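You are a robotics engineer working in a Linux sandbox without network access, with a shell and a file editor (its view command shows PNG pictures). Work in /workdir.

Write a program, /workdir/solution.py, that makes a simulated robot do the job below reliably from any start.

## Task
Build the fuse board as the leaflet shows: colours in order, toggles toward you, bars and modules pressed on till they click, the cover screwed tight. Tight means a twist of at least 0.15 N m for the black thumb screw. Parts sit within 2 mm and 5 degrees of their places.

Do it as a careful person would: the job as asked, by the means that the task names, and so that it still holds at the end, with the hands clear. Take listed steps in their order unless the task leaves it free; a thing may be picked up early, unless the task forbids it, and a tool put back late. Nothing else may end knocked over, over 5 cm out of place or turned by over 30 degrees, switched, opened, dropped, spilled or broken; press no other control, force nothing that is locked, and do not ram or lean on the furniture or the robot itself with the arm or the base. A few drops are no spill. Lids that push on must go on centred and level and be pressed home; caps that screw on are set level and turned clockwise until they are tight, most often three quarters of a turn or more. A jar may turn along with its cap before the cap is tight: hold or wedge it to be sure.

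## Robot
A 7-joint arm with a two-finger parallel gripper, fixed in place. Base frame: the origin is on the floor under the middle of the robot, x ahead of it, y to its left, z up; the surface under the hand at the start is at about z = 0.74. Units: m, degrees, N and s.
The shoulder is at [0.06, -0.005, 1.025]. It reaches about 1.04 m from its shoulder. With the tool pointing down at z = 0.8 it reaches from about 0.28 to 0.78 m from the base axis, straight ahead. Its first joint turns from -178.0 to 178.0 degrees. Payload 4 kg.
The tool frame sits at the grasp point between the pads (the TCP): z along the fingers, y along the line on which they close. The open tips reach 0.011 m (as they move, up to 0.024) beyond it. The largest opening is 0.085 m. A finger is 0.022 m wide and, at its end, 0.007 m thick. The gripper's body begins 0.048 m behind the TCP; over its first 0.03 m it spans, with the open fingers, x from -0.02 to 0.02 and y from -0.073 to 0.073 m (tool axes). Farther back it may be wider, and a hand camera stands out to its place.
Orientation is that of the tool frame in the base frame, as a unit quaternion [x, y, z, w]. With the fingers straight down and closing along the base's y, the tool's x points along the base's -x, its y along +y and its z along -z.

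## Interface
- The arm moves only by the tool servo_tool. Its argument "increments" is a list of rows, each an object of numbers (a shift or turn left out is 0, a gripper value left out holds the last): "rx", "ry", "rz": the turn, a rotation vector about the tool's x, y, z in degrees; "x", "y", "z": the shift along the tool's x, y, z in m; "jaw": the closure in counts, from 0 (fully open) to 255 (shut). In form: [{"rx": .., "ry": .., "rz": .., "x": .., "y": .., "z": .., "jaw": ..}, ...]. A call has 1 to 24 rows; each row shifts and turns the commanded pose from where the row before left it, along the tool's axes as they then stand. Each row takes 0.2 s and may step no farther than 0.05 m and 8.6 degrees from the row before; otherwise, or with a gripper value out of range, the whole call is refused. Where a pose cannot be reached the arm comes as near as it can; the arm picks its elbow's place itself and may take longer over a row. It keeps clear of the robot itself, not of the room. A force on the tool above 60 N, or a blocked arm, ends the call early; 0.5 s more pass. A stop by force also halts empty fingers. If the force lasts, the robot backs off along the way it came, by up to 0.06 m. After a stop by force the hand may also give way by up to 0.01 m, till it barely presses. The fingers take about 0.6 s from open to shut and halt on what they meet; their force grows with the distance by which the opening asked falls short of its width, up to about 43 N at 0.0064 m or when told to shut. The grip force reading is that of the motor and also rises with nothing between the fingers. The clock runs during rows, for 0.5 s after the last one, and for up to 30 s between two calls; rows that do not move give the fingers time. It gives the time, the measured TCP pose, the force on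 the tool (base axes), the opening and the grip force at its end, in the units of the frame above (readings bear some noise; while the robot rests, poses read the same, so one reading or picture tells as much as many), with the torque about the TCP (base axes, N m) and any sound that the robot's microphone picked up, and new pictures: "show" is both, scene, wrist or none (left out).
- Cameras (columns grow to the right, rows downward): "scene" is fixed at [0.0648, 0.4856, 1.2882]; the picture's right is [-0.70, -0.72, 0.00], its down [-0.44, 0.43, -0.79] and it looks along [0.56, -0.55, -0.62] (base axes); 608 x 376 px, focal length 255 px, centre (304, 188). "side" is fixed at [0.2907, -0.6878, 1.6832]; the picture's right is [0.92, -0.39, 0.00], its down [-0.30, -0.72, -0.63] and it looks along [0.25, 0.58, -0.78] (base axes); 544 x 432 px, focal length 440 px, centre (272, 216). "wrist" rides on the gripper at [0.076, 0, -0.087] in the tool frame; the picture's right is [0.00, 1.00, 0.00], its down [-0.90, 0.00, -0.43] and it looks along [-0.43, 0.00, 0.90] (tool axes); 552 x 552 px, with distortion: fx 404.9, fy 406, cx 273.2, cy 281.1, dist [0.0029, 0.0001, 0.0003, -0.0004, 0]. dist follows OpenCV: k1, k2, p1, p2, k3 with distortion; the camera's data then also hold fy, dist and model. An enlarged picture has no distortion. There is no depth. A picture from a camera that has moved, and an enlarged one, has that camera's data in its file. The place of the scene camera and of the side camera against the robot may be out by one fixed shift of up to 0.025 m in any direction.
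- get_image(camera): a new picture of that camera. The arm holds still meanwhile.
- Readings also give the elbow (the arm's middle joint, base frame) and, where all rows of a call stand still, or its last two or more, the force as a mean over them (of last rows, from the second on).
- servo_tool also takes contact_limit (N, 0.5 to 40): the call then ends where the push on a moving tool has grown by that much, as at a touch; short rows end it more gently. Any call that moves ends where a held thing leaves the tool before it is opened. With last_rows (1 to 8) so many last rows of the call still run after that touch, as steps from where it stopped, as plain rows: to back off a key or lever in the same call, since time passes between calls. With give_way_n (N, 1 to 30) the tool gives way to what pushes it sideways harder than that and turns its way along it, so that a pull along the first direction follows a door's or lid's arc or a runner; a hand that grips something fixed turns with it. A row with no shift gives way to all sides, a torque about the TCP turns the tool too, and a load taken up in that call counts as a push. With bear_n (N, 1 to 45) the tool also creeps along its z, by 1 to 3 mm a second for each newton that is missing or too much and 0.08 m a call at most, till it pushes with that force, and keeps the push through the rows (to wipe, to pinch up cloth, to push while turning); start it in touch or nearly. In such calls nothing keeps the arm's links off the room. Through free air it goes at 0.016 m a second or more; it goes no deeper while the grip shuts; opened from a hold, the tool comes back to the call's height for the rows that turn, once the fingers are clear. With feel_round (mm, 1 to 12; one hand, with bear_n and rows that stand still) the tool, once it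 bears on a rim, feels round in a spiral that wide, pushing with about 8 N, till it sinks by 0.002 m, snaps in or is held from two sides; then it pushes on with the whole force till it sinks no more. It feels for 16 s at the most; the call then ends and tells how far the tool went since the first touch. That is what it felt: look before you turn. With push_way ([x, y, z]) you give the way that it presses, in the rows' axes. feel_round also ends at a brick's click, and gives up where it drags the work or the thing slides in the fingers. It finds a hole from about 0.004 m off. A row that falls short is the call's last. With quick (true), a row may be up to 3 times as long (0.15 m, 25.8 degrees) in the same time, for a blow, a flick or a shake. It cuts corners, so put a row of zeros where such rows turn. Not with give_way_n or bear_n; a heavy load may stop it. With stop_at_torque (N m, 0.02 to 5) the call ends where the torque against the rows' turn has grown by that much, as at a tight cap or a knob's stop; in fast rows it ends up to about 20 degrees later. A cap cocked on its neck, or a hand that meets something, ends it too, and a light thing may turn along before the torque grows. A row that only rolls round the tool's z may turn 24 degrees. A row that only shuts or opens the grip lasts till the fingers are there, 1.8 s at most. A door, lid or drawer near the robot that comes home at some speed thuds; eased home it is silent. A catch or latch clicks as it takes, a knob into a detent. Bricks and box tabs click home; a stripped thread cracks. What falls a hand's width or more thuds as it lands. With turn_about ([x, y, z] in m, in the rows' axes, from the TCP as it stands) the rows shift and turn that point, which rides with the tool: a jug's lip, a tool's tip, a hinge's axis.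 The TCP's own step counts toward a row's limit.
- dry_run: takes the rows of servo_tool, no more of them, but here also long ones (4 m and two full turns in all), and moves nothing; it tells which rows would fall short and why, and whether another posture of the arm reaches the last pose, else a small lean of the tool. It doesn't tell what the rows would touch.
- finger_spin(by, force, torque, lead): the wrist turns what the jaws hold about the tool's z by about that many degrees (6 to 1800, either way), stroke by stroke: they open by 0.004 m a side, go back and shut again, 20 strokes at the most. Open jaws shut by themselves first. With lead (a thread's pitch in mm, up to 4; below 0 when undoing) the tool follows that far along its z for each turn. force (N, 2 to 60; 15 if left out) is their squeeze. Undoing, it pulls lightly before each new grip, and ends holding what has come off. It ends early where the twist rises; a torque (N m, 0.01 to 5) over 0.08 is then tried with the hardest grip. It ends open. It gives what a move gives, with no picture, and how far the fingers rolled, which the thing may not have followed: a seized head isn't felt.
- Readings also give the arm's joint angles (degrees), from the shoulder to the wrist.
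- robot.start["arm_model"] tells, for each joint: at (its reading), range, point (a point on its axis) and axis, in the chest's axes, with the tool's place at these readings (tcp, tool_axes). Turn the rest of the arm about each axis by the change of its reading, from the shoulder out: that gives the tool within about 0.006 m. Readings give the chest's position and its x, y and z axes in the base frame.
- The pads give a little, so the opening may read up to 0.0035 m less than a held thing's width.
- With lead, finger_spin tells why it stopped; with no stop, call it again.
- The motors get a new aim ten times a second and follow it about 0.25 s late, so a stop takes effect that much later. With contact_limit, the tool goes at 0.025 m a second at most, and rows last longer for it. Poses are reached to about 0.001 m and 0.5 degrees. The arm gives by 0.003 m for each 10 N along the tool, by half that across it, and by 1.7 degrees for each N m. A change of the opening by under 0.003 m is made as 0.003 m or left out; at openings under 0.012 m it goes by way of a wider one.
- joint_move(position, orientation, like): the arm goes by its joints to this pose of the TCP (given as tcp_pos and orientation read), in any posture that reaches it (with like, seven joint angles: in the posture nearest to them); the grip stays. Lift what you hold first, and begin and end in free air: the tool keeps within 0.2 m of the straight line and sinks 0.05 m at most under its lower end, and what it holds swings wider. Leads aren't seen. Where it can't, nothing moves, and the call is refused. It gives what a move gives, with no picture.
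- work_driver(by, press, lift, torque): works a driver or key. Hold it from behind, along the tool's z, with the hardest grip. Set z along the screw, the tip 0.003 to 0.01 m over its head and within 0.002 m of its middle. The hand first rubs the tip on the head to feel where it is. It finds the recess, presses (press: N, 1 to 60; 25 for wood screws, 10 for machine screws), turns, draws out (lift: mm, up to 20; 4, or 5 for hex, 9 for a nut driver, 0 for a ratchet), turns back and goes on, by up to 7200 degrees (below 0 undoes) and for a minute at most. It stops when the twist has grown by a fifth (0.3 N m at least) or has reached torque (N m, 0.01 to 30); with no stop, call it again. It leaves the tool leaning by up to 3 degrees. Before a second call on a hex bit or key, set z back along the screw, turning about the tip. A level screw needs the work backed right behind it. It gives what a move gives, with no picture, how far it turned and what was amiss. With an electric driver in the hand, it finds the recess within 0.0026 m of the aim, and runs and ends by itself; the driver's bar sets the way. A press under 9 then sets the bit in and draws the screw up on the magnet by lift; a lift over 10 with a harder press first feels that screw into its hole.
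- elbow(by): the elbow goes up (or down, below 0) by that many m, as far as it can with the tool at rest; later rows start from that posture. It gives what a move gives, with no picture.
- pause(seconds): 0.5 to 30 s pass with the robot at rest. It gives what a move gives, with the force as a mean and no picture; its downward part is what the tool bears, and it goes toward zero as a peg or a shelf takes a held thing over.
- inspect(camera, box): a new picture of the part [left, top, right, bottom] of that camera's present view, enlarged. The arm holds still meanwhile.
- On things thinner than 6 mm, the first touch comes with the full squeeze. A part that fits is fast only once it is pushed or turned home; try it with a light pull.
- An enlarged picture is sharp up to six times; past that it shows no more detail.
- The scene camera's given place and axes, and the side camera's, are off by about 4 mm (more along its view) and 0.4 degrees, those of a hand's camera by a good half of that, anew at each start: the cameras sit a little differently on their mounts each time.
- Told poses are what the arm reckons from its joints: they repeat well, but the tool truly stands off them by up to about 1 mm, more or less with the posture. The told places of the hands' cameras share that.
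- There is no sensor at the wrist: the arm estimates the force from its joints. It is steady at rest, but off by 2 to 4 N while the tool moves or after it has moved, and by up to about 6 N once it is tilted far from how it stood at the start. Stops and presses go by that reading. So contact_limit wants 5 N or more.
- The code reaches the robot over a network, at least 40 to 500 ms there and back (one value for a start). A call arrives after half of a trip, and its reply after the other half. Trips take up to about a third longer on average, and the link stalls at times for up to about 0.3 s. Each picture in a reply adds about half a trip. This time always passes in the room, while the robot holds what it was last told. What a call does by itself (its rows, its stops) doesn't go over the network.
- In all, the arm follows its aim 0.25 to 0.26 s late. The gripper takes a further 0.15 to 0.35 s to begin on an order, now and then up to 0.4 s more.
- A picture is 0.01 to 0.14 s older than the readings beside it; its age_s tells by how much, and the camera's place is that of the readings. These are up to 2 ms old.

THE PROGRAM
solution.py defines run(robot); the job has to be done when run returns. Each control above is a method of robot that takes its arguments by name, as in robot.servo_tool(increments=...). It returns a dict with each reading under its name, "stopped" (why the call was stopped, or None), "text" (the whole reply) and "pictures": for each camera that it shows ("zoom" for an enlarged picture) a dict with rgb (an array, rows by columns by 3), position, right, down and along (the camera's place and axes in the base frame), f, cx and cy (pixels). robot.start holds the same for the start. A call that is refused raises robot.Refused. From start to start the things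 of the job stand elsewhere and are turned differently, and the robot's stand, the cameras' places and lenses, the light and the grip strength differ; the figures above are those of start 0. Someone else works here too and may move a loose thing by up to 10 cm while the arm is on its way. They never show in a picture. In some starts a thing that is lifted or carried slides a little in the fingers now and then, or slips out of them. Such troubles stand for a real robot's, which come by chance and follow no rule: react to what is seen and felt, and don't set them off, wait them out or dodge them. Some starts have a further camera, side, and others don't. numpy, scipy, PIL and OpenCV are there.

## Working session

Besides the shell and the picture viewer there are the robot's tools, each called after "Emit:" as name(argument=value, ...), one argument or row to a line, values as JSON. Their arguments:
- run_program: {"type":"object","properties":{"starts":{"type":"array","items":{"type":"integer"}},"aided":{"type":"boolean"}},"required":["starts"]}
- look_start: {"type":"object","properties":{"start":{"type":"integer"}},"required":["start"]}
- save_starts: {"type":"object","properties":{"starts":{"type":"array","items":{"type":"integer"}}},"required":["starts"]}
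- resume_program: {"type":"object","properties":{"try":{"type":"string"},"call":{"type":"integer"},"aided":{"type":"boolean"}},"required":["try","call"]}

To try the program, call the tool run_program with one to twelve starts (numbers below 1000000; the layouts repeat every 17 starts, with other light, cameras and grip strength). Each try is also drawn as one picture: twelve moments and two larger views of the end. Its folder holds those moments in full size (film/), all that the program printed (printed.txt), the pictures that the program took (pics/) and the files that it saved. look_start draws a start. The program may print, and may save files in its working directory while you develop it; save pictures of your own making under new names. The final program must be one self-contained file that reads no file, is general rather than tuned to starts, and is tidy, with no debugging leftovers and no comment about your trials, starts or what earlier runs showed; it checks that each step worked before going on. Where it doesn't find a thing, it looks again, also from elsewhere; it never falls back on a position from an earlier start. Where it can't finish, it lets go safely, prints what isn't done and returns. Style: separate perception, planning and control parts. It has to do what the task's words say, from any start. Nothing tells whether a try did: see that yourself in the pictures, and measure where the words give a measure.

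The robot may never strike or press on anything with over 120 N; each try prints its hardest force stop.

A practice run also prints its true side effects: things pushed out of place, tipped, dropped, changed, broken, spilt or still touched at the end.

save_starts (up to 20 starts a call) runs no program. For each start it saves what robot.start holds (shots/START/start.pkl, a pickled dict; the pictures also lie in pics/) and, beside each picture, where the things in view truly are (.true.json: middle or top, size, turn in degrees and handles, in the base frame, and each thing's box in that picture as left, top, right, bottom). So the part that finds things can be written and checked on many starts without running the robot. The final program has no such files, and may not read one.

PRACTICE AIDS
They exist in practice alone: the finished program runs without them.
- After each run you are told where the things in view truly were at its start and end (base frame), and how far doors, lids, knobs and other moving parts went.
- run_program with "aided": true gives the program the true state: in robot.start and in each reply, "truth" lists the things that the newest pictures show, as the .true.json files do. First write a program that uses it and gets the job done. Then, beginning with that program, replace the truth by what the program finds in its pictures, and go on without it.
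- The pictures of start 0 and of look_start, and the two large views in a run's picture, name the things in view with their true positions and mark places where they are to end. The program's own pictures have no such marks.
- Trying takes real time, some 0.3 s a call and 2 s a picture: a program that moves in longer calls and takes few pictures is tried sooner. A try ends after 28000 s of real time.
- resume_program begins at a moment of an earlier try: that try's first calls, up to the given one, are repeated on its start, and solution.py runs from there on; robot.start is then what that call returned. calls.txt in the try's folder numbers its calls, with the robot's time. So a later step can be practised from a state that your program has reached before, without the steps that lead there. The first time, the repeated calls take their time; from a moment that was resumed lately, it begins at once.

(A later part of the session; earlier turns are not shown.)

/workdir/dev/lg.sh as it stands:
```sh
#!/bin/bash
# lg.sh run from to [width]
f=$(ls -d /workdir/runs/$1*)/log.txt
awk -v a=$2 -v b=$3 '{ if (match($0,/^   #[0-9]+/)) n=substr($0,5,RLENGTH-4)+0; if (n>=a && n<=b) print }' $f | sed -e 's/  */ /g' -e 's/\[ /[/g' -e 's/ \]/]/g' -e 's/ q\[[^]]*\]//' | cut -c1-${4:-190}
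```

```bash
cd /workdir; cat src/e_scene.py
```

```text
# ======================================================================================
# Perception: the scene, and how things are found in it
# ======================================================================================

SEARCH_AREA = ((0.15, 0.98), (-0.75, 0.65))
CONVINCING = 0.62
GRAVE_DOUBT = 3 * MM
WIDE_REACHES = (16, 10, 6, 4, 2.5, 1.5, 0.8, 0.5)
WHOLE_AREA = Table([(x, y) for x in SEARCH_AREA[0] for y in SEARCH_AREA[1]])


def area_grid(step, area=SEARCH_AREA, heights=(TABLE_Z,)):
    return np.stack(np.meshgrid(np.arange(*area[0], step), np.arange(*area[1], step), heights, indexing="ij"), -1)


def mat_map(pictures):
    """Points on the table top, and at which of them the pictures show bare mat."""
    grid = area_grid(0.01)[:, :, 0]
    votes = np.zeros(grid.shape[:2])
    for picture in pictures:
        cells, inside = picture.cells(picture.project(grid)[0])
        inside &= picture.finger_depth.flat[cells] == np.inf
        votes += inside * np.where(picture.shades.flat[cells] == list(SHADES).index("mat"), 1, -1)
    return grid, ndimage.binary_opening(votes > 0, iterations=2)


def colour_gains(pictures):
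    """The gains that undo the camera's exposure and colour cast, going by the mat."""
    mat = np.concatenate([p.small[p.shades == list(SHADES).index("mat")] for p in pictures])
    return MAT_RGB / np.median(mat, 0) if len(mat) > 1000 else np.ones(3)


def pad_kind(opening):
    """The two finger pads as the camera sees them, in the tool frame."""
    tip, face = tip_reach(opening) / MM + 0.4, opening / 2 / MM
    outline = [(s * x - 0.3, tip - z) for s in SIDES for x, z in ((11, 37.5), (11, 3.35), (7.65, 0))]
    solids = [prism(outline, 1, (s * (face + 0.1), s * (face + 6.75)), "steel") for s in SIDES]
    for s in SIDES:
        solids.append(block((10.65, 10.75), (s * (face + 1.65), s * (face + 6.75)), (tip - 37.5, tip - 3.35), "steel"))
        solids[-1].paint = True
    return Kind("pads", Shape(solids, MM))


def camera_correction(picture):
    """Where the camera truly sits against where it is told to, from a picture of the fingers; or None."""
    kind = pad_kind(picture.opening)
    bare = Picture(picture.rgb, picture.frame, picture.focal, picture.centre, picture.tool, None)
    views = [View(bare, [], WHOLE_AREA)]
    slack = np.repeat((3 * MM, 0.004), 3)
    fits = [Fit(kind, picture.frame @ shift_mm(*offset) @ inverse(picture.frame) @ picture.tool, views, slack,
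                picture.frame, (4, 3, 2, 1.2, 0.7, 0.4, 0.4), size_error=0)
            for offset in [(0, 0, 0), *(3 * np.r_[np.eye(3), -np.eye(3)])]]
    best = max(fits, key=lambda fit: fit.support)
    if best.support < 0.45:
        return None
    return inverse(picture.frame) @ picture.tool @ inverse(best.frame) @ picture.frame


def orientations():
    """Turns to try: lying on each face at every heading, and a spread of all others."""
    faces = [np.eye(3), turn(X, 90), turn(X, -90), turn(Y, 90), turn(Y, -90), turn(X, 180)]
    flat = [turn(Z, yaw) @ face for face in faces for yaw in range(0, 360, 12)]
    k = np.arange(700) + 0.5
    inner, outer, a, b = np.sqrt(k / 700), np.sqrt(1 - k / 700), 2 * math.pi * k / math.sqrt(2), 2 * math.pi * k / 1.5337512
    spread = Rotation.from_quat(np.c_[inner * np.sin(a), inner * np.cos(a), outer * np.sin(b), outer * np.cos(b)])
    return np.concatenate([flat, spread.as_matrix()])


ORIENTATIONS = orientations()


def marks(kind):
    """What gives a part away: a colour, the size of its patch, and where that lies on the part."""
    if kind in MODULES:
        return [("white", 0.02, kind.shape.middle), (kind.colour, 0.006, (0, -0.01, 0.073))]
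    if kind in BARS:
        return [(kind.colour, 0.012, (0, 0, 0.008))]
    return {BLANK: [("grey", 0.016, kind.shape.middle)], COMB: [("red", 0.012, (0, 0, 0.008))],
            ENTRY: [("black", 0.008, kind.shape.middle)], SCREW: [("black", 0.008, (0, 0, 0.011))]}[kind]


def blobs(views, table, colour, radius, area, count):
    """The places where the views agree on most of a colour that nothing known accounts for."""
    grid = area_grid(0.005, area, TABLE_Z + np.array((8, 16, 24, 34, 46, 60, 76, 90)) * MM).astype(np.float32)
    total, sight = np.zeros((2, *grid.shape[:-1]), np.float32)
    for view in views:
        size = view.picture.size
        news = np.maximum(AGREES[COLOURS.index(colour), view.shades] - view.explained, 0).reshape(size, size)
        reach = 0.35 * radius * view.picture.focal / (view.picture.eye[2] - TABLE_Z)
        news = np.sqrt(cv2.GaussianBlur(news, (0, 0), reach)).ravel()
        cells, seen, _ = view.in_sight(grid)
        total += np.log(news[cells] + 0.1) * seen
        sight += seen
    merit = np.exp((total - 1.2) / (sight + 0.6)) * table.holds(grid[..., :2])
    places = []
    while len(places) < count and merit.max() > 0.3:
        places.append(grid.reshape(-1, 3)[merit.argmax()].astype(float))
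        merit[((grid - places[-1]) ** 2).sum(-1) < (2.2 * radius + 0.005) ** 2] = 0
    return places


def poses_about(kind, place, anchor):
    frames = np.tile(np.eye(4), (len(ORIENTATIONS), 1, 1))
    frames[:, :3, :3], frames[:, :3, 3] = ORIENTATIONS, place - ORIENTATIONS @ anchor
    return frames


def standing_poses(kind, area, step, yaws, height=TABLE_Z):
    places = area_grid(step, area, (height,)).reshape(-1, 3)
    frames = np.tile(np.eye(4), (len(yaws), len(places), 1, 1))
    for frame, yaw in zip(frames, yaws):
        frame[:, :3, :3], frame[:, :3, 3] = turn(Z, yaw), places - turn(Z, yaw) @ (kind.shape.middle * (1, 1, 0))
    return frames.reshape(-1, 4, 4)


def levelled(frame):
    """The pose of a large thing that stands flat on the mat at about this place."""
    return pose((*frame[:2, 3], TABLE_Z), turn(Z, heading(frame[:3, 0])))


def around(point, reach):
    return [(value - reach, value + reach) for value in point[:2]]


def best_of(fits):
    return max(fits, key=lambda fit: fit.score, default=None)


def look_alikes(kind):
    """Turns after which a part looks nearly, but not quite, the same."""
    if kind is SCREW:
        return [shift_mm(z=22.5) @ turned(X, 180)]
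    turns = {ENTRY: [turn(Y, angle) for angle in (90, 180, 270)], BLANK: [turn(X, 180)]}.get(kind, [])
    turns = [turn(Z, 180)] if kind in MODULES else turns
    return [pose(kind.shape.middle - rotation @ kind.shape.middle, rotation) for rotation in turns]


def plausible(fit, support=0.33):
    return fit is not None and fit.sight > 0.25 and fit.agreement > 0.4 and fit.support > support and fit.marked > 0.3


class Scene:
    """The table and the things on it, as far as they are known."""

    def __init__(self):
        self.table = WHOLE_AREA
        self.case, self.cover, self.comb = Thing(CASE), Thing(COVER), Thing(COMB)
        self.module_tray, self.cover_tray, self.leaflet = Thing(MODULE_TRAY), Thing(COVER_TRAY), Thing(LEAFLET)
        self.large = [self.case, self.module_tray, self.cover_tray, self.cover, self.leaflet]
        self.parts = [self.comb] + [Thing(kind) for kind in MODULES + BARS + [BLANK] * 2 + [ENTRY] * 4 + [SCREW] * 2]
        self.things = self.large + self.parts
        self.strays = []

    def others(self, *left_out):
        return [t for t in self.things if t.frame is not None and t not in left_out]

    def loose(self, *left_out):
        return [t for t in self.parts if t.frame is not None and t.seat is None and t not in left_out]

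    def in_case(self, thing):
        return self.case.frame is not None and (abs(carry(inverse(self.case.frame), thing.middle)[:2]) < (0.14, 0.09)).all()

    def missing(self, things):
        return [t for t in things if t.frame is None and t.seat is None]

    def obstacles(self, *left_out):
        """The boxes of all known things but these, and what is seated in them."""
        return sum((t.boxes for t in self.others(*left_out) + self.strays if not (t.seat and t.seat.base in left_out)),
                   Boxes.none())

    def hidden(self, eye, points, *left_out):
        rays = points - eye
        return self.obstacles(*left_out).crossed(eye, rays, np.ones(len(rays))).any(1)

    def views(self, pictures, *left_out):
        return [View(picture, self.others(*left_out), self.table) for picture in pictures]

    def take_stock(self, pictures, area=SEARCH_AREA):
        """Looks for every thing that has no known place: the large ones, those in nests, then the rest."""
        for thing in self.missing(self.large):
            self._accept(thing, self._find_in_nest(thing, pictures) or self._find_large(thing, pictures, area), 0.25)
        for thing in self.missing(self.parts):
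            self._accept(thing, self._find_in_nest(thing, pictures))
        for support, count in ((0.42, 2), (0.33, 4)):
            for thing in self.missing(self.parts):
                if thing.kind not in (SCREW, ENTRY):
                    self._accept(thing, self._find_part(thing, pictures, area, count), support)
            self._find_black_parts(pictures, area, support)

    def review(self, pictures, area):
        """Takes stock afresh of what is missing, and of what the pictures do not show where it was."""
        doubted = {}
        for thing in self.others():
            if thing.seat is None and sum(picture.shows(thing.middle) for picture in pictures) > 1:
                large = thing in self.large
                fit = Fit(thing.kind, thing.frame, self.views(pictures, thing), (STANDING if large else FREE) / 5)
                if fit.sight > 0.8 and not plausible(fit, 0.25 if large else 0.4):
                    doubted[thing], thing.frame = thing.frame, None
        self.take_stock(pictures, area)
        for thing in self.missing(doubted):
            thing.frame = doubted[thing]

    @staticmethod
    def _accept(thing, fit, support=0.33):
        if plausible(fit, support):
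            thing.frame, thing.doubt = fit.frame, 2 * MM if fit.support > 0.55 else GRAVE_DOUBT

    def can_rest(self, thing, frame):
        """Whether a thing could lie there: not in the air, in the table or within something else."""
        corners = carry(frame, thing.shape.hull)
        lowest, middle = corners[:, 2].min() - TABLE_Z, carry(frame, thing.shape.middle)
        inner = carry(frame, thing.shape.filling)
        buried = sum(other.shape.holds(carry(inverse(other.frame), inner)).mean() for other in self.others(thing)
                     if np.linalg.norm(other.middle - middle) < other.shape.radius + thing.shape.radius)
        touching = thing.shape.boxes.clearance(frame, self.obstacles(thing))[0] < 6 * MM
        return lowest > -6 * MM and buried < 0.15 and (lowest < 0.03 or touching) and self.table.holds(middle[:2])

    def likeliest(self, thing, fits):
        return next((fit for fit in sorted(fits, key=lambda fit: -fit.score) if self.can_rest(thing, fit.frame)), None)

    def refine(self, thing, pictures):
        """Fits a thing afresh in close pictures of where it was last seen; None if it is not there."""
        kind, views = thing.kind, self.views(pictures, thing)
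        if thing in self.large:
            fits = [Fit(kind, thing.frame, views), Fit(kind, thing.frame, views, reaches=WIDE_REACHES)]
            fit = self.likeliest(thing, [fit for fit in fits if plausible(fit, 0.4)])
            if fit is None or kind is COVER or angle_between(fit.frame[:3, 2], Z) > 1.5:
                return fit
            return Fit(kind, levelled(fit.frame), views, STANDING)
        fit = Fit(kind, thing.frame, views)
        if not plausible(fit, CONVINCING):
            frames = np.concatenate([poses_about(kind, thing.middle, kind.shape.middle), [thing.frame]])
            fit = self.likeliest(thing, [fit] + search(kind, frames, views, 0.004 + 0.08 * kind.shape.radius, 14))
        if fit is not None:
            fit = self.likeliest(thing, [fit] + [Fit(kind, fit.frame @ twin, views) for twin in look_alikes(kind)])
        return fit if plausible(fit, 0.42) else None

    def in_hand(self, hold, picture):
        """Fits a held thing, which may have turned between the pads or slid, mostly up or down; None if it does not show."""
        kind, views = hold.thing.kind, self.views([picture], hold.thing)
        down = -picture.tool[2, :3]
        pads = picture.tool @ pose(hold.pivot, turn(Y, math.degrees(math.atan2(down[0], down[2]))))
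        fit = Fit(kind, picture.tool @ hold.frame, views, IN_HAND, pads)
        if not plausible(fit, 0.56):
            moves = np.array(list(itertools.product(range(-12, 13, 2), range(-12, 21, 2), range(-40, 41, 5))))
            frames = pads @ np.array([shift_mm(x, 0, z) @ turned(Y, angle) for x, z, angle in moves])
            frames, odds = frames @ inverse(pads) @ picture.tool @ hold.frame, abs(moves) @ (0.03, 0.005, 0.004)
            likeliest = distinct(kind, frames, likeness(kind, frames, views, 96, 1.5 * MM) - odds, 8, 2 * MM)
            others = [(Fit(kind, frames[k], views, IN_HAND, pads), 0.12 + odds[k]) for k in likeliest]
            fit = max([(fit, 0)] + others, key=lambda pair: pair[0].score - pair[1])[0]
        return fit if fit.support > 0.3 and fit.agreement > 0.3 else None

    def locate(self, base, pictures, about):
        """Fits a thing together with what is seated in it, close to where it is thought to be."""
        parts = [t for t in self.things if t.seat and t.seat.base is base and t.kind is not SCREW]
        doubt = max(base.doubt / MM, 0.8)
        return Fit(assembly(base, *parts), base.frame, self.views(pictures, base, *parts), UNMOVED * doubt, about,
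                   (2 * doubt, 1.5 * doubt, 0.8, 0.5))

    def touch_up(self, pictures, *left_out):
        """Improves the poses of the other parts that these pictures happen to show well."""
        for thing in self.loose(*left_out):
            if sum(picture.shows(thing.middle) for picture in pictures) > 1:
                fit = Fit(thing.kind, thing.frame, self.views(pictures, thing), FREE / 5)
                if plausible(fit, CONVINCING) and fit.sight > 0.8:
                    thing.frame = fit.frame

    def nests(self, kind):
        """The poses in which the trays hold things of a kind."""
        if kind in MODULES or kind is BLANK:
            tray, spots = self.module_tray, [shift_mm(x, y, 9) @ turned(Z, yaw) for x, y, _ in MODULE_NESTS for yaw in (0, 180)]
        else:
            tray, spots = self.cover_tray, {ENTRY: [shift_mm(x, 0, 9) for x in ENTRY_NESTS],
                                            COVER: [shift_mm(0, 133, 9)]}.get(kind, [])
        return [] if tray.frame is None else [tray.frame @ spot for spot in spots]

    def is_nested(self, thing):
        return any(gap(thing.frame, nest)[0] < 4 * MM for nest in self.nests(thing.kind))

    def _find_in_nest(self, thing, pictures):
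        kind, frames = thing.kind, np.array(self.nests(thing.kind))
        if not len(frames):
            return None
        views = self.views(pictures, thing)
        best = np.argsort(-likeness(kind, frames, views, Aspects.COUNT, 2 * MM))[:2]
        fit = self.likeliest(thing, [Fit(kind, frame, views, NESTED) for frame in frames[best]])
        return fit if plausible(fit, 0.42) and fit.marked > 0.45 and fit.news > 0.15 else None

    def _find_large(self, thing, pictures, area):
        kind, views = thing.kind, self.views(pictures, thing)
        yaws = (-100, -90, -80) if kind is LEAFLET else range(0, 360, 15)
        frames = standing_poses(kind, area, 0.04, yaws)
        if kind is not LEAFLET:
            frames = frames[self.table.holds(frames[:, :2, 3], 0.05)]
        fits = search(kind, frames, views, 0.02, 8, standing=True, keep=3)
        if kind is LEAFLET:
            likeliest = distinct(kind, frames, likeness(kind, frames, views, 96, 0.012), 14, 0.03)
            fits += [Fit(kind, frame, views, STANDING, reaches=WIDE_REACHES) for frame in frames[likeliest]]
        half_turn = pose(kind.shape.middle) @ turned(Z, 180) @ pose(-kind.shape.middle)
        if kind is not LEAFLET:
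            fits.append(Fit(kind, best_of(fits).frame @ half_turn, views, STANDING))
        return Fit(kind, best_of(fits).frame, views, FREE if kind is COVER else STANDING)

    def _find_part(self, thing, pictures, area, count):
        kind, views = thing.kind, self.views(pictures, thing)
        fits = []
        for colour, radius, anchor in marks(kind):
            for place in blobs(views, self.table, colour, radius, area, count):
                fits += search(kind, poses_about(kind, place, anchor), views, radius * 0.6, 14, keep=3)
        return self.likeliest(thing, [fit for fit in fits if plausible(fit)])

    def _find_black_parts(self, pictures, area, support):
        """Screws and entries look much alike: each dark spot goes to the kind that fits it better."""
        missing = [t for t in self.missing(self.parts) if t.kind in (SCREW, ENTRY)]
        if not missing:
            return
        views, fits = self.views(pictures), []
        for place in blobs(views, self.table, "black", 0.008, area, len(missing) + 2):
            for kind in (SCREW, ENTRY):
                fits += search(kind, poses_about(kind, place, marks(kind)[0][2]), views, 0.005, 14, keep=2)
        for fit in sorted(fits, key=lambda fit: -fit.score):
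            thing = next((t for t in missing if t.kind is fit.kind and t.frame is None), None)
            middle = carry(fit.frame, fit.kind.shape.middle)
            if thing is not None and self.can_rest(thing, fit.frame) and all(
                    np.linalg.norm(t.middle - middle) > 0.016 for t in missing if t.frame is not None):
                self._accept(thing, fit, support)
```

```bash
cd /workdir; cat src/a_geometry.py src/c_arm.py
```

```text
import collections
import contextlib
import functools
import itertools
import math

import cv2
import numpy as np
from scipy import linalg, ndimage
from scipy.spatial import ConvexHull
from scipy.spatial.transform import Rotation

MM = 0.001
X, Y, Z = np.eye(3)
TABLE_Z = 0.74


# ======================================================================================
# Geometry: poses are 4 x 4 matrices, shapes are unions of convex solids
# ======================================================================================

def pose(position=(0, 0, 0), rotation=None):
    out = np.eye(4)
    out[:3, 3] = position
    if rotation is not None:
        out[:3, :3] = rotation
    return out


def turn(axis, degrees):
    return Rotation.from_rotvec(np.asarray(axis, float) * math.radians(degrees)).as_matrix()


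def turned(axis, degrees):
    return pose(rotation=turn(axis, degrees))


def shift_mm(x=0.0, y=0.0, z=0.0):
    return pose((x * MM, y * MM, z * MM))


def raised(frame, height):
    return pose((0, 0, height)) @ frame


def inverse(frame):
    return pose(-frame[:3, :3].T @ frame[:3, 3], frame[:3, :3].T)


def carry(frame, points):
    return np.asarray(points) @ frame[:3, :3].T + frame[:3, 3]


def rotvec(rotation):
    return Rotation.from_matrix(rotation).as_rotvec()


def twist(frame):
    """Shift and rotation vector of a pose, as six numbers."""
    return np.r_[frame[:3, 3], rotvec(frame[:3, :3])]


def untwist(six):
    return pose(six[:3], Rotation.from_rotvec(six[3:]).as_matrix())


def squared(frame):
    """The same pose, rid of the rounding errors that its axes have gathered."""
    return untwist(twist(frame))


def gap(a, b, point=(0, 0, 0)):
    """How far two poses of one body are apart: metres at a point of the body, and degrees."""
    return (float(np.linalg.norm(carry(a, point) - carry(b, point))),
            math.degrees(np.linalg.norm(rotvec(a[:3, :3].T @ b[:3, :3]))))


def unit(vector):
    return vector / np.maximum(np.linalg.norm(vector, axis=-1, keepdims=True), 1e-12)


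def heading(vector):
    return math.degrees(math.atan2(vector[1], vector[0]))


def angle_between(a, b):
    return math.degrees(math.acos(np.clip(unit(a) @ unit(b), -1, 1)))


def wrap(degrees):
    return (degrees + 180) % 360 - 180


class Solid:
    """A convex body of one colour, from its corners in mm. Paint is a solid too thin to touch."""

    def __init__(self, corners_mm, colour, paint=False):
        self.corners = np.array(corners_mm, float) * MM
        self.colour, self.paint = colour, paint
        hull = ConvexHull(self.corners)
        keys = np.round(hull.equations * (1e4, 1e4, 1e4, 1e6)) + 0.0
        _, first, face = np.unique(keys, axis=0, return_index=True, return_inverse=True)
        face = face.ravel()
        self.planes = hull.equations[first]
        self.edges = [(*np.delete(hull.simplices[k], j), face[k], face[other])
                      for k in range(len(face)) for j, other in enumerate(hull.neighbors[k])
                      if face[k] < face[other]]
        self.low, self.high = self.corners.min(0), self.corners.max(0)

    def holds(self, points):
        return (points @ self.planes[:, :3].T + self.planes[:, 3]).max(-1) < 0


def block(x, y, z, colour, bevel=0.0):
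    """A box over the ranges x, y and z; a single number means that far to either side of zero."""
    ranges = np.array([(-r, r) if np.isscalar(r) else r for r in (x, y, z)], float)
    middle, half = ranges.mean(1), abs(ranges[:, 1] - ranges[:, 0]) / 2
    signs = np.array(list(itertools.product((-1, 1), repeat=3)))
    insets = (1 - np.eye(3)) * bevel if bevel else np.zeros((1, 3))
    return Solid([middle + sign * (half - inset) for sign in signs for inset in insets], colour)


def patch(x, y, z, colour):
    """Paint over the ranges x and y, on a level face at height z."""
    solid = block(x, y, (z - 0.05, z + 0.05), colour)
    solid.paint = True
    return solid


def prism(outline, axis, ends, colour):
    """An outline in the two other coordinates, drawn out along axis 0, 1 or 2."""
    return Solid([np.insert(np.array(p, float), axis, end) for p in outline for end in ends], colour)


def lathe(centre, axis, profile, colour, sides=16, paint=False):
    """A body of revolution from (radius, place along the axis) pairs."""
    ring = [(math.cos(a), math.sin(a)) for a in np.arange(sides) * 2 * math.pi / sides]
    return Solid([np.insert(np.add(centre, np.multiply(radius, spoke)), axis, place)
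                  for radius, place in profile for spoke in ring], colour, paint)


def disc(centre, axis, place, radius, colour):
    return lathe(centre, axis, [(radius, place - 0.05), (radius, place + 0.05)], colour, paint=True)


class Shape:
    """A rigid thing: its solids, the boxes that bound them, and points on its edges and faces."""

    def __init__(self, solids, spacing=2 * MM):
        self.solids, self.spacing = solids, spacing
        self.bodies = [s for s in solids if not s.paint]
        self.corners = np.vstack([s.corners for s in self.bodies])
        self.middle = (self.corners.min(0) + self.corners.max(0)) / 2
        self.hull = self.corners[ConvexHull(self.corners).vertices]
        self.radius = np.linalg.norm(self.corners - self.middle, axis=1).max()
        self.boxes = Boxes(np.array([(s.low + s.high) / 2 for s in self.bodies]),
                           np.tile(np.eye(3), (len(self.bodies), 1, 1)),
                           np.array([(s.high - s.low) / 2 for s in self.bodies]))
        low, high = self.corners.min(0), self.corners.max(0)
        self.outline = Boxes(self.middle[None], np.eye(3)[None], (high - low)[None] / 2)
        filling = np.random.default_rng(0).uniform(low, high, (1000, 3))
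        self.filling = filling[self.holds(filling)]
        self._sample_edges()

    def holds(self, points):
        inside = np.zeros(points.shape[:-1], bool)
        for solid in self.bodies:
            near = ((points > solid.low) & (points < solid.high)).all(-1)
            inside[near] |= solid.holds(points[near])
        return inside

    def _sample_edges(self):
        """Keeps the edges that show on the union: not buried ones, nor seams in a flat face."""
        rows = []
        for solid in self.solids:
            for i, j, f, g in solid.edges:
                a, b = solid.corners[i], solid.corners[j]
                length = np.linalg.norm(b - a)
                if length < 0.7 * MM:
                    continue
                count = max(1, round(length / (self.spacing / 2 if solid.paint else self.spacing)))
                for t in (np.arange(count) + 0.5) / count:
                    rows.append((*(a + t * (b - a)), *((b - a) / length), *solid.planes[f, :3],
                                 *solid.planes[g, :3], solid.paint))
        rows = np.array(rows)
        points, along, first = rows[:, :3], rows[:, 3:6], rows[:, 6:9]
        angles = (np.arange(16) + 0.5) * math.pi / 8
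        ring = (np.cos(angles)[:, None] * first[:, None]
                + np.sin(angles)[:, None] * np.cross(along, first)[:, None])
        buried = self.holds(points[:, None] + 0.2 * MM * ring).sum(1)
        rows = rows[np.where(rows[:, 12], ~self.holds(points) & (buried < 14), (buried != 8) & (buried < 14))]
        self.edge_points, self.edge_along = rows[:, :3], rows[:, 3:6]
        self.edge_normals = rows[:, 6:12].reshape(-1, 2, 3)
        self.edge_sharp = (self.edge_normals[:, 0] * self.edge_normals[:, 1]).sum(1) < 0.75

    def hides(self, eye, points):
        """Which points this shape hides from the eye (all in the shape's frame)."""
        if len(points) > 1500:
            return np.concatenate([self.hides(eye, half) for half in np.array_split(points, 2)])
        hidden = np.zeros(len(points), bool)
        rays = points - eye
        reach = 1 - 0.3 * MM / np.linalg.norm(rays, axis=1)
        for solid, crossed in zip(self.bodies, self.boxes.crossed(eye, rays, reach).T):
            if crossed.any():
                hidden[crossed] |= ray_hits(solid.planes, eye, rays[crossed], reach[crossed])
        return hidden


def ray_hits(planes, eye, rays, reach):
    """Whether rays from the eye pass through a convex body before the fraction `reach` of them."""
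    rate = rays @ planes[:, :3].T
    rate = np.where(abs(rate) < 1e-12, 1e-12, rate)
    cut = -(planes[:, :3] @ eye + planes[:, 3] + 0.02 * MM) / rate
    enter = np.where(rate < 0, cut, 0).max(1)
    leave = np.where(rate > 0, cut, np.inf).min(1)
    return (enter < leave) & (enter < reach)


class Boxes:
    """A set of oriented boxes: centres, axes (as columns) and half sizes."""

    def __init__(self, centres, axes, halves):
        self.centres, self.axes, self.halves = centres, axes, halves

    def __len__(self):
        return len(self.centres)

    def __getitem__(self, chosen):
        return Boxes(self.centres[chosen], self.axes[chosen], self.halves[chosen])

    def __add__(self, other):
        return Boxes(*(np.concatenate([getattr(self, field), getattr(other, field)])
                       for field in ("centres", "axes", "halves")))

    @staticmethod
    def none():
        return Boxes(np.zeros((0, 3)), np.zeros((0, 3, 3)), np.zeros((0, 3)))

    def at(self, frame):
        return Boxes(carry(frame, self.centres), frame[:3, :3] @ self.axes, self.halves)

    def grown(self, margin):
        return Boxes(self.centres, self.axes, self.halves + margin)

    def extents(self):
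        return (abs(self.axes) @ self.halves[..., None])[..., 0]

    def lowest(self):
        return (self.centres - self.extents())[:, 2].min()

    def crossed(self, eye, rays, reach):
        """For each ray and box, whether the ray enters the box before the fraction `reach` of it."""
        start = np.einsum("bi,bij->bj", eye - self.centres, self.axes)
        rate = (rays @ self.axes.transpose(1, 0, 2).reshape(3, -1)).reshape(len(rays), len(self), 3)
        rate = np.where(abs(rate) < 1e-12, 1e-12, rate)
        middle, span = -start / rate, self.halves / abs(rate)
        enter, leave = (middle - span).max(2), (middle + span).min(2)
        return (enter < leave) & (leave > 0) & (enter < reach[:, None])

    def clearance(self, frames, others, most=0.02):
        """For each frame, the least gap (up to `most`) between these boxes there and the others."""
        frames = np.asarray(frames).reshape(-1, 4, 4)
        least = np.full(len(frames), most)
        if not len(others) or not len(self) or not len(frames):
            return least
        if len(frames) > 400:
            return np.concatenate([self.clearance(frames[k:k + 400], others, most) for k in range(0, len(frames), 400)])
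        centres = np.einsum("fij,bj->fbi", frames[:, :3, :3], self.centres) + frames[:, None, :3, 3]
        axes = frames[:, None, :3, :3] @ self.axes
        extents = (abs(axes) @ self.halves[..., None])[..., 0] + most
        spans = others.extents()
        close = ((others.centres + spans > (centres - extents).min((0, 1)))
                 & (others.centres - spans < (centres + extents).max((0, 1)))).all(1)
        others, spans = others[close], spans[close]
        near = np.ones((len(frames), len(self), len(others)), bool)
        for k in range(3):
            near &= abs(centres[..., k, None] - others.centres[:, k]) < extents[..., k, None] + spans[:, k]
        f, b, o = np.nonzero(near)
        np.minimum.at(least, f, box_gaps(centres[f, b], axes[f, b], self.halves[b],
                                         others.centres[o], others.axes[o], others.halves[o]))
        return least


def box_gaps(centre_a, axes_a, half_a, centre_b, axes_b, half_b):
    """The widest gap between pairs of boxes along their separating axes; negative if they overlap."""
    rotation = axes_a.transpose(0, 2, 1) @ axes_b
    size = abs(rotation)
    offset = np.einsum("nij,ni->nj", axes_a, centre_b - centre_a)
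    widest = np.maximum(
        (abs(offset) - half_a - np.einsum("nij,nj->ni", size, half_b)).max(1, initial=-1),
        (abs(np.einsum("nij,ni->nj", rotation, offset)) - half_b
         - np.einsum("nij,ni->nj", size, half_a)).max(1, initial=-1))
    for i, j in itertools.product(range(3), repeat=2):
        i1, i2, j1, j2 = (i + 1) % 3, (i + 2) % 3, (j + 1) % 3, (j + 2) % 3
        length = np.sqrt(np.maximum(1 - rotation[:, i, j] ** 2, 1e-9))
        apart = (abs(offset[:, i2] * rotation[:, i1, j] - offset[:, i1] * rotation[:, i2, j])
                 - half_a[:, i1] * size[:, i2, j] - half_a[:, i2] * size[:, i1, j]
                 - half_b[:, j1] * size[:, i, j2] - half_b[:, j2] * size[:, i, j1])
        widest = np.maximum(widest, np.where(length > 0.02, apart / length, -1))
    return widest


# ======================================================================================
# The robot's own body: gripper outline and arm kinematics
# ======================================================================================

FULL_OPENING = 85.3 * MM
PAD_HALF_WIDTH = 11 * MM
PAD_LENGTH = 37.5 * MM


def tip_reach(opening):
    """How far the finger tips stand out beyond the TCP at this opening."""
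    return math.sqrt((57.5 * MM) ** 2 - (opening / 2 - 5.7 * MM) ** 2) - 33.1 * MM


def finger_boxes(opening):
    """Both fingers with their links, in the tool frame."""
    face, tip = opening / 2 / MM, tip_reach(opening) / MM
    rows = []
    for side in (-1, 1):
        rows += [((0, side * (face + 4), tip - 19), 0, (11, 4, 19)),
                 ((0, side * (face + 10.5), tip - 22), 0, (7.5, 3, 19)),
                 ((0, side * (face + 16.6), tip - 29), side * 20.5, (9, 6, 24)),
                 ((0, side * (face + 16), tip - 49), 0, (17, 16, 10)),
                 ((0, side * (face + 77) / 2, (tip - 150) / 2), 0, (20, (71 - face) / 2, (tip + 38) / 2))]
    return boxes_from(rows)


def boxes_from(rows):
    return Boxes(np.array([r[0] for r in rows], float) * MM, np.array([turn(X, r[1]) for r in rows]),
                 np.array([r[2] for r in rows], float) * MM)


PALM_BOXES = boxes_from([((0, 0, -74), 0, (20, 45, 26)),
                         ((0, 0, -120), 0, (39, 40, 24)),
                         ((-45, 0, -103), 0, (11, 18, 20)),
                         ((80, 0, -97), 0, (20, 22, 20)),
                         ((50, 0, -115), 0, (16, 12, 12)),
                         ((55, 0, -150), 0, (23, 46, 14)),
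                         ((0, 0, -205), 0, (46, 46, 62)),
                         ((0, 0, -310), 0, (62, 62, 52))])


@functools.lru_cache(maxsize=None)
def hand_boxes(opening):
    return finger_boxes(opening) + PALM_BOXES


def lean(tools):
    """How far tool poses are from pointing straight down, in degrees."""
    return np.degrees(np.arccos(np.clip(-tools[..., 2, 2], -1, 1)))


class Arm:
    """Closed-form kinematics of the arm, near enough to judge reach and to choose a posture."""

    SWIVELS = np.radians(np.arange(-60, 61, 10))
    MARGINS = (6, 6, 6, 3, 30, 4, 12)

    def __init__(self, start):
        model = start["arm_model"]
        points = np.array(model["point"]) + start["chest position"]
        self.shoulder = points[1]
        self.upper = np.linalg.norm(points[3] - points[1])
        self.fore = np.linalg.norm(points[5] - points[3])
        self.hand = np.linalg.norm(np.array(model["tcp"]) - model["point"][5])
        self.limits = np.array(model["range"])
        chain = np.eye(3)
        for angle, axis in zip(model["at"], (Z, Y, -Z, Y, -Z, Y, -Z)):
            chain = chain @ turn(axis, angle)
        self.flange = chain.T @ np.array(model["tool_axes"]).T

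    def _wrist(self, frames):
        """Where the wrist is from the shoulder, and how far."""
        wrist = frames[:, :3, 3] - self.hand * frames[:, :3, 2] - self.shoulder
        return wrist, np.linalg.norm(wrist, axis=1)

    def bend(self, frames):
        """The least angle between tool and forearm, wherever the elbow is. The wrist winds up where it passes zero."""
        wrist, span = self._wrist(frames)
        cosines = (frames[:, :3, 2] * unit(wrist)).sum(1), (span ** 2 + self.fore ** 2 - self.upper ** 2) / (2 * span * self.fore)
        tool, forearm = np.degrees(np.arccos(np.clip(cosines, -1, 1)))
        return tool - forearm

    def postures(self, frames):
        """For each tool pose, the best joint angles and their strain; the strain is inf out of reach."""
        frames = np.asarray(frames).reshape(-1, 4, 4)
        wrist, span = self._wrist(frames)
        spare, bend = self.upper + self.fore - span, self.bend(frames)
        line = unit(wrist)
        across = unit(np.cross(Z, line))
        along = np.minimum((self.upper ** 2 - self.fore ** 2 + span ** 2) / (2 * span), self.upper)
        out = np.sqrt(self.upper ** 2 - along ** 2)
        elbow = (along[:, None] * line)[:, None] + out[:, None, None] * (
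            np.cos(self.SWIVELS)[:, None] * np.cross(line, across)[:, None]
            + np.sin(self.SWIVELS)[:, None] * across[:, None])
        q1, q2, first = self._swing(unit(elbow))
        q3, q4, second = self._swing(np.einsum("fsji,fsj->fsi", first, unit(wrist[:, None] - elbow)))
        rest = (first @ second).swapaxes(-1, -2) @ (frames[:, None, :3, :3] @ self.flange.T)
        q5, q6, third = self._swing(rest[..., 2])
        roll = third.swapaxes(-1, -2) @ rest
        q7 = np.arctan2(roll[..., 1, 0], roll[..., 0, 0])
        joints = np.degrees(np.stack([q1, q2, -q3, q4, -q5, q6, -q7], -1))
        leaning_back = abs(joints[..., 2:3]) > 90
        joints = np.where(leaning_back, wrap(joints * (1, -1, 1, 1, 1, 1, 1) + (180, 0, 180, 0, 0, 0, 0)), joints)
        room = np.minimum(joints - self.limits[:, 0], self.limits[:, 1] - joints)
        strain = ((np.maximum(1 - room / (30, 20, 30, 15, 60, 15, 50), 0) ** 2).sum(-1) * 2
                  + (joints[..., 2] / 90) ** 2 * 0.5 + self.SWIVELS ** 2 * 1.2)
        best = np.arange(len(frames)), (strain + 100 * (room < self.MARGINS).any(-1)).argmin(1)
        strain = strain[best] + np.maximum(1 - spare / 0.04, 0) ** 2 + 1.5 * np.maximum((25 - bend) / 17, 0) ** 2
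        return joints[best], np.where((room[best] < self.MARGINS).any(-1) | (spare < 0.006) | (bend < -15), np.inf, strain)

    def strain(self, frames):
        return self.postures(frames)[1]

    @staticmethod
    def _swing(direction):
        """The turns about z and then y that take z onto the direction, and their rotation."""
        about_z = np.arctan2(direction[..., 1], direction[..., 0])
        about_y = np.arccos(np.clip(direction[..., 2], -1, 1))
        side = np.stack([-np.sin(about_z), np.cos(about_z), 0 * about_z], -1)
        return about_z, about_y, np.stack([np.cross(side, direction), side, direction], -1)
```

```bash
cd /workdir; cat dev/lq.sh; cat dev/ins.py; grep -n -e '^==' -e '^!!' runs/020_start53/log.txt | head -40
```

```text
#!/bin/bash
/workdir/dev/lg.sh $1 $2 $3 ${4:-160} | grep -v -E 'cont=(8.0|12|10|20) .*w[0-9.]+ $' | grep -v -E ' se[0-9]+ \[.*w[0-9.]+ $'
import sys,re,glob
def v(s): return ','.join(x.rstrip('.') for x in s.split())
for d in sorted(glob.glob(f'/workdir/runs/{sys.argv[1]}*')):
    out=[];name='';cur=None;last=None;hold=''
    for l in open(d+'/log.txt'):
        if l.startswith('=='): name=' '.join(l.split()[4:6]).split(' call')[0]; cur=None
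        if l.startswith(' hold'):
            n=l.split()[1]; m=re.search(r'\[(.*?)\]',l); hold=m[1].split() if m else None
        if l.startswith(' adjust'):
            a=re.search(r'\[(.*?)\]',l)[1].split(); e=l.split('err')[1].strip()
            if last=='bear' and cur: cur.append(f'felt({v(" ".join(a[:2]))})')
            else:
                if e=='1.2' or cur is None or last!='high': cur=[name[:8],'#'+n]; out.append(cur)
                cur.append(f'{"H" if e=="1.2" else "L"}({v(" ".join(a[:2]))})'); last='high' if e=='1.2' else 'low'
        if l.startswith(' line_up') and cur: cur[-1]+=l.split('sup')[1][1:4]; ln=l.split()[1]; cur[1]=cur[1].split('/')[0]+'/'+ln[4:]
        m=re.search(r'#(\d+).*?(cont=\S+|bear=\d+) .*rel\[(.*?)\] F \[(.*?)\]',l)
        if m and cur is not None:
            if 'TOUCH' in l or 'snap' in l or 'bear=40' in l or 'feel' in l: cur.append(f"{'T' if 'TOUCH' in l else 'F' if 'feel' in l else 'B'}{'*' if 'snap' in l else ''}({v(m[3])})")
            last='bear' if 'se5 bear=2 ' in l else last
        elif l.startswith('   #') and last=='bear': last=None
    print(d[-12:])
    for c in out:
        if len(sys.argv)<3 or re.search(sys.argv[2],c[0]): print('  ',' '.join(c))
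1:== 0 look the table over call 0 t 0 cpu 1 pics 0
52:== 1 stand the case facing the robot call 39 t 93.7 cpu 26 pics 16
81:== 2 fit the blue bar call 69 t 162.8 cpu 29 pics 24
112:== 3 fit the green bar call 96 t 211.6 cpu 32 pics 30
170:!! #149 Could not fit the green bar yet: it slid in the fingers.
201:!! #177 Could not fit the green bar yet: the case is not where it was.
228:!! #205 Could not fit the green bar yet: it slid in the fingers.
270:!! #243 Could not fit the green bar yet: it slid in the fingers.
311:!! #280 Could not fit the green bar yet: it slid in the fingers.
366:!! #328 Could not fit the green bar yet: it slid in the fingers.
376:!! #336 Not done: fit the green bar; fit the cable entry; fit the cable entry; fit the cable entry; fit the cable entry; stand the case facing the robot; fit the red isolator; fit the teal leakage module; fit the black breaker; fit the yellow breaker; fit the blue breaker; fit the orange breaker; fit the purple breaker; fit the green breaker; fit the blank; fit the blank; fit the comb; fit the cover; fit the thumb screw; fit the thumb screw; tighten the thumb screw; tighten the thumb screw.
```

```bash
cd /workdir; sed -n 112,170p runs/020_start53/log.txt | cut -c1-200; python dev/ins.py 020 'bar|comb'
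```

```text
== 3 fit the green bar call 96 t 211.6 cpu 32 pics 30
   #97 218s se24  [ 424.8 -310.   851.7] e0.3/0.4  F [-0.2 -0.8  0.7] w85.2 q[-42  39  11  91 -24  59 -59]  
   #98 219s se1  [ 424.8 -310.2  848.7] e0.4/0.4  F [ 2.2 -0.5  0.4] w85.2 q[-42  39  11  92 -24  59 -59]  
   #100 224s se20  [ 450.1 -270.4  844.8] e0.6/0.3  F [ 0.   0.2 -0.9] w85.2 q[-22  43   4  87  16  63 -15]  
 refine green bar [99, 101] [ 435.9 -298.7  746.7 -119.2   -0.2   90.1] -> [ 435.5 -299.3  746.6 -119.2   -0.1   90. ] sight2.0 agr0.83 new0.81 sup0.70 mk0.98
 pick green bar [   0.    22.1   11.6 -180.     0.   -90. ] w23 c1.1 lean0
   #102 230s se19  [ 425.6 -293.8  804.2] e0.6/0.3  F [ 0.9 -1.9  0.4] w39.3 q[-57  43 -29  99  28  45  75]  
 last_look 103 [0.2 0.5 0.3] sight1.00 agr0.70 sup0.70
   #104 231s se2 cont=12 [ 425.4 -292.6  795.6] e0.8/0.2  F [ 0.2 -2.3 -0.4] w39.3   
   #105 232s se4 cont=8.0 [ 425.6 -293.3  781.9] e0.2/0.4  F [ 0.9 -0.6 -0.3] w39.3   
   #106 234s se4 cont=8.0 [ 425.5 -294.   769.6] e1.1/0.1  F [ 2.1 -1.7 -1.9] w39.3   
   #107 235s se1  [ 426.1 -293.6  769.2] e0.7/0.0  F [-0.4 -1.5 -0.9] w21.9 q[-56  46 -27 101  30  40  74]  
   #108 237s se7 cont=20 [ 425.7 -293.6  799. ] e0.5/0.0  F [ 2.3 -0.7 -2.6] w21.9   
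 hold 109 [-0.3 -0.5 -0.3  0.1  0.1  0. ] sup0.73 agr0.70
 put_down [ 312.5 -361.3  747.   100.     0.    90. ] lean0
   #110 243s se24  [ 343.  -349.7  884.9] e0.9/0.3  F [ 0.5 -0.9 -1.5] w21.9 q[-53  29  -2 100   1  51  -4]  
   #111 246s se11  [ 322.9 -358.6  799.3] e1.1/0.3  F [-0.3 -0.7 -1.8] w21.9 q[-52  37   3 106  -3  37 -24]  
 hold 112 [-0.   0.   0.2 -0.1 -0.1  0. ] sup0.72 agr0.65
   #113 248s se7 cont=10 [ 323.5 -359.3  773.2] e0.2/0.2  F [-0.8 -2.1  1.2] w21.9   
   #114 251s se14 cont=6 [ 323.3 -359.3  769.2] e7.1/0.2  F [ 0.6 -1.7 -0.1] w21.9  TOUCH 
   #115 252s se1  [ 323.4 -359.3  769.1] e0.1/0.0  F [ 0.9 -1.9 -0.5] w39.3 q[-52  41   3 106  -4  33 -23]  
   #116 254s se4  [ 323.  -359.3  804.5] e0.4/0.2  F [ 0.  -1.  -1.5] w39.3 q[-52  37   4 106  -3  38 -23]  
   #117 256s se9  [ 322.6 -359.5  868.1] e1.2/0.0  F [ 0.8 -0.6 -1.2] w39.3 q[-51  30   4 102  -3  48 -24]  
   #118 258s se7  [ 321.9 -375.1  849.3] e0.8/0.3  F [ 0.3 -0.6 -0.8] w85.2 q[-57  41   5  87 -10  66 -27]  
   #120 263s se20  [ 325.  -328.6  845.6] e1.1/0.3  F [ 0.5  0.1 -0.4] w85.2 q[-38  30  -2 114  34  39   9]  
 refine green bar [119, 121] [ 312.3 -361.1  747.1   99.8    0.1   90.1] -> [ 312.2 -361.2  746.7   99.8    0.    90. ] sight2.0 agr0.80 new0.76 sup0.75 mk0.97
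 pick green bar [  0.   10.4  15.5  90.   30.  180. ] w84 c2.1 lean60
   #122 269s se24  [ 349.8 -347.4  792.2] e0.6/0.4  F [ 1.7 -0.6 -1.4] w85.2 q[-13  65  34  75   6  77 -92]  
   #123 271s se9  [ 357.3 -353.   774.7] e0.4/0.5  F [ 1.9  0.8 -1.4] w85.2 q[ -11   80   46   59   -2   93 -128]  
 last_look 124 [-0.5  0.5  0.8] sight1.00 agr0.72 sup0.72
   #125 273s se3  [ 351.8 -343.7  773.8] e0.7/0.2  F [ 2.6  1.1 -0.2] w85.2 q[  -2   78   47   72    0   80 -130]  
   #126 274s se4 cont=8.0 [ 342.2 -348.1  767.4] e0.6/0.4  F [ 2.8 -0.3  0.8] w85.2   
   #127 276s se4 cont=8.0 [ 332.2 -350.7  762.2] e0.9/0.2  F [ 2.7 -0.1 -2. ] w85.2   
   #128 278s se8 cont=10 [ 328.5 -362.8  757.4] e0.7/0.1  F [ 1.3  1.2 -1. ] w85.2   
   #129 279s se1  [ 328.5 -362.7  759. ] e1.1/0.3  F [1.  1.8 2.4] w84.0 q[ -12   80   45   64   -2   88 -128]  
   #130 281s se6 cont=20 [ 328.4 -362.5  788.1] e0.3/0.2  F [ 0.7 -0.7 -3.1] w84.0   
 hold 131 [-0.7  0.1 -0.7 -0.1  0.2  0.1] sup0.68 agr0.71
   #132 286s se24  [607.2 -64.9 872.8] e1.1/0.4  F [-0.6 -2.  -2.1] w84.0 q[  -2   30   10  114  -51   12 -122]  
   #133 288s se5  [606.8 -65.  808.3] e1.0/0.3  F [ 0.4 -1.8 -1.4] w84.0 q[ -21   39  -16  116  -54   -6 -114]  
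 hold 134 [ 0.2  0.   0.1  0.  -1.4 -0. ] sup0.58 agr0.72
 adjust [ 0.3  0.3 -0.3  0.2] gain0.65 err0.5
 line_up lean29 sight0.12 agr0.27 sup0.69 case [569.9  -9.4 -90. ] doubt0.4
   #135 289s se1 cont=8.0 [607.3 -66.  805.5] e0.3/0.2 rel[ 0.4  0.  17.3] F [ 0.1 -2.1 -0.7] w84.0   
   #136 290s se1 cont=8.0 [606.9 -64.9 803.2] e1.3/0.2 rel[-0.7 -0.4 15. ] F [ 0.7 -1.1 -0.2] w84.0   
   #137 291s se1 cont=8.0 [607.3 -65.9 799.9] e0.7/0.2 rel[ 0.3  0.  11.7] F [ 0.3 -0.5 -2.1] w84.0   
   #138 292s se1 cont=8.0 [607.3 -66.  797.3] e0.7/0.4 rel[0.4 0.  9.1] F [ 0.3 -1.4 -1.2] w84.0   
   #139 293s se5 cont=7 [607.8 -65.4 789.9] e7.4/0.7 rel[-0.2  0.5  1.7] F [-0.4 -1.4 -0.8] w84.0  TOUCH 
   #140 295s se8 bear=26 [608.6 -65.4 783.2] e6.7/0.5 rel[-0.2  1.3 -5. ] F [-3.7  0.3 20.4] w84.0   
   #141 298s se8 bear=38 [610.1 -65.  780. ] e3.5/1.1 rel[-0.6  2.8 -8.2] F [-13.4   8.   38.9] w88.1   
   #142 298s se3 bear=2 [609.5 -65.5 780.6] e1.0/0.6 rel[-0.1  2.2 -7.6] F [ 1.1  7.2 -0.6] w88.1  STOP:stopped in row 1: the force on the tool passed its limit at 60 N (the readings are from after th
   #143 299s se6  [610.5 -64.  780.8] e27.2/1.0 rel[-1.6  3.2 -7.4] F [-0.4 -2.9  0.2] w86.4 q[ -24   44  -21  115  -51  -10 -113] STOP:stopped in row 1: the force on the tool passed its limit at 60 N
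 stretch
   #144 300s se10  [610.6 -67.4 798.1] e81.6/0.8 rel[1.8 3.3 9.9] F [-0.3 -2.4 -2.1] w84.0 q[ -22   41  -18  115  -54   -7 -112] STOP:stopped in row 4: the held thing left the tool; the commanded pose
   #145 303s se9  [605.7 -66.9 999.8] e0.3/0.1 rel[  1.4  -1.6 211.6] F [-0.2 -0.6 -2.4] w84.0 q[  16   19   35  104  -32   35 -142]  {'stops so far': '2, the hardest at 60 N'}
   #146 306s jo0  [ 477.1  -49.7 1059.7] e0.4/0.1 rel[ -15.7 -130.2  271.5] F [ 3.3 -0.9 -2.4] w84.0 q[ -6  15   2  86   0  79 -91]  {'stops so far': '2, the hardest at 60 N'}
   #147 312s se24  [607.7 -64.7 917.9] e1.3/0.3 rel[ -0.8   0.4 129.7] F [-0.2 -1.5 -1.4] w84.0 q[  -5   25    6  109  -22   19 -152]  {'stops so far': '2, the hardest at 60 N'}
   #148 314s se5  [607.3 -65.3 808.6] e0.5/0.3 rel[-0.3  0.  20.4] F [ 0.7 -1.2 -0.9] w84.0 q[ -15   38   -8  114  -27   -1 -143]  {'stops so far': '2, the hardest at 60 N'}
 hold 149 [-5.4  0.  -4.8  0.5  5.  -0.4] sup0.47 agr0.68
!! #149 Could not fit the green bar yet: it slid in the fingers.
/020_start53
   blue bar #85/0 L(0.3,-0).66 T(-0.1,0.6,1.7) B*(-0.5,0.3,0.3) felt(-0.5,0.4)
/020_start58
   blue bar #73/0 L(-0.7,0.7).60 T(-0.5,0.4,1.3) B*(-0.8,0.1,0.3) felt(0.8,0)
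   comb #789/4 L(0.1,-0.8).54 T(0.5,-0.2,7.3) T(0.5,0,6.4) B*(0.3,-0.3,-1) felt(0.3,-0.2)
/020_start61
   blue bar #132/0 L(0.8,0.1).68 T(-0.5,0.1,2.2) B*(-0.7,0.1,0.9) felt(-0.7,0.2)
   comb #899/44 L(-0.4,1.2).49 T(-0.2,-0.4,1.7)
   comb #925/2 L(0.5,0.1).55 T(0.3,0.6,3.1) T(0.3,0.6,3.1) T(0.3,0.6,3.1)
   comb #936/1 L(-0.1,0.3).54 T(-1,0.2,3.9) T(-1.1,-0,3.9) T(-1,0.1,3.8) F(0.1,-3.9,-3.1) B*(-0,-3.6,-4.5) felt(0.1,3.2)
/020_start62
   blue bar #118/29 L(0.9,0.2).57 T(0,1,2.6) B*(0,1.8,0.3) felt(0,1.9)
   comb #1003/31 L(-1.7,1.2).36 T(-0.1,0.6,0.7)
   comb #1028/2 L(-0.2,-0.4).49 T(-0.1,0.7,1.8) B*(-0.1,0.5,0.4) felt(0.3,-0.8)
/020_start64
   blue bar #113/1 L(-0.7,0.9).70 T(0,-0.7,0.9) B*(0.3,-1.1,-0.6) felt(0.2,-1.1)
/020_start66
   blue bar #76/33 L(-0.6,-0).66 T(0.2,0,2.5) B*(-0.2,0.7,-0.6) felt(0.2,-0.8)
```

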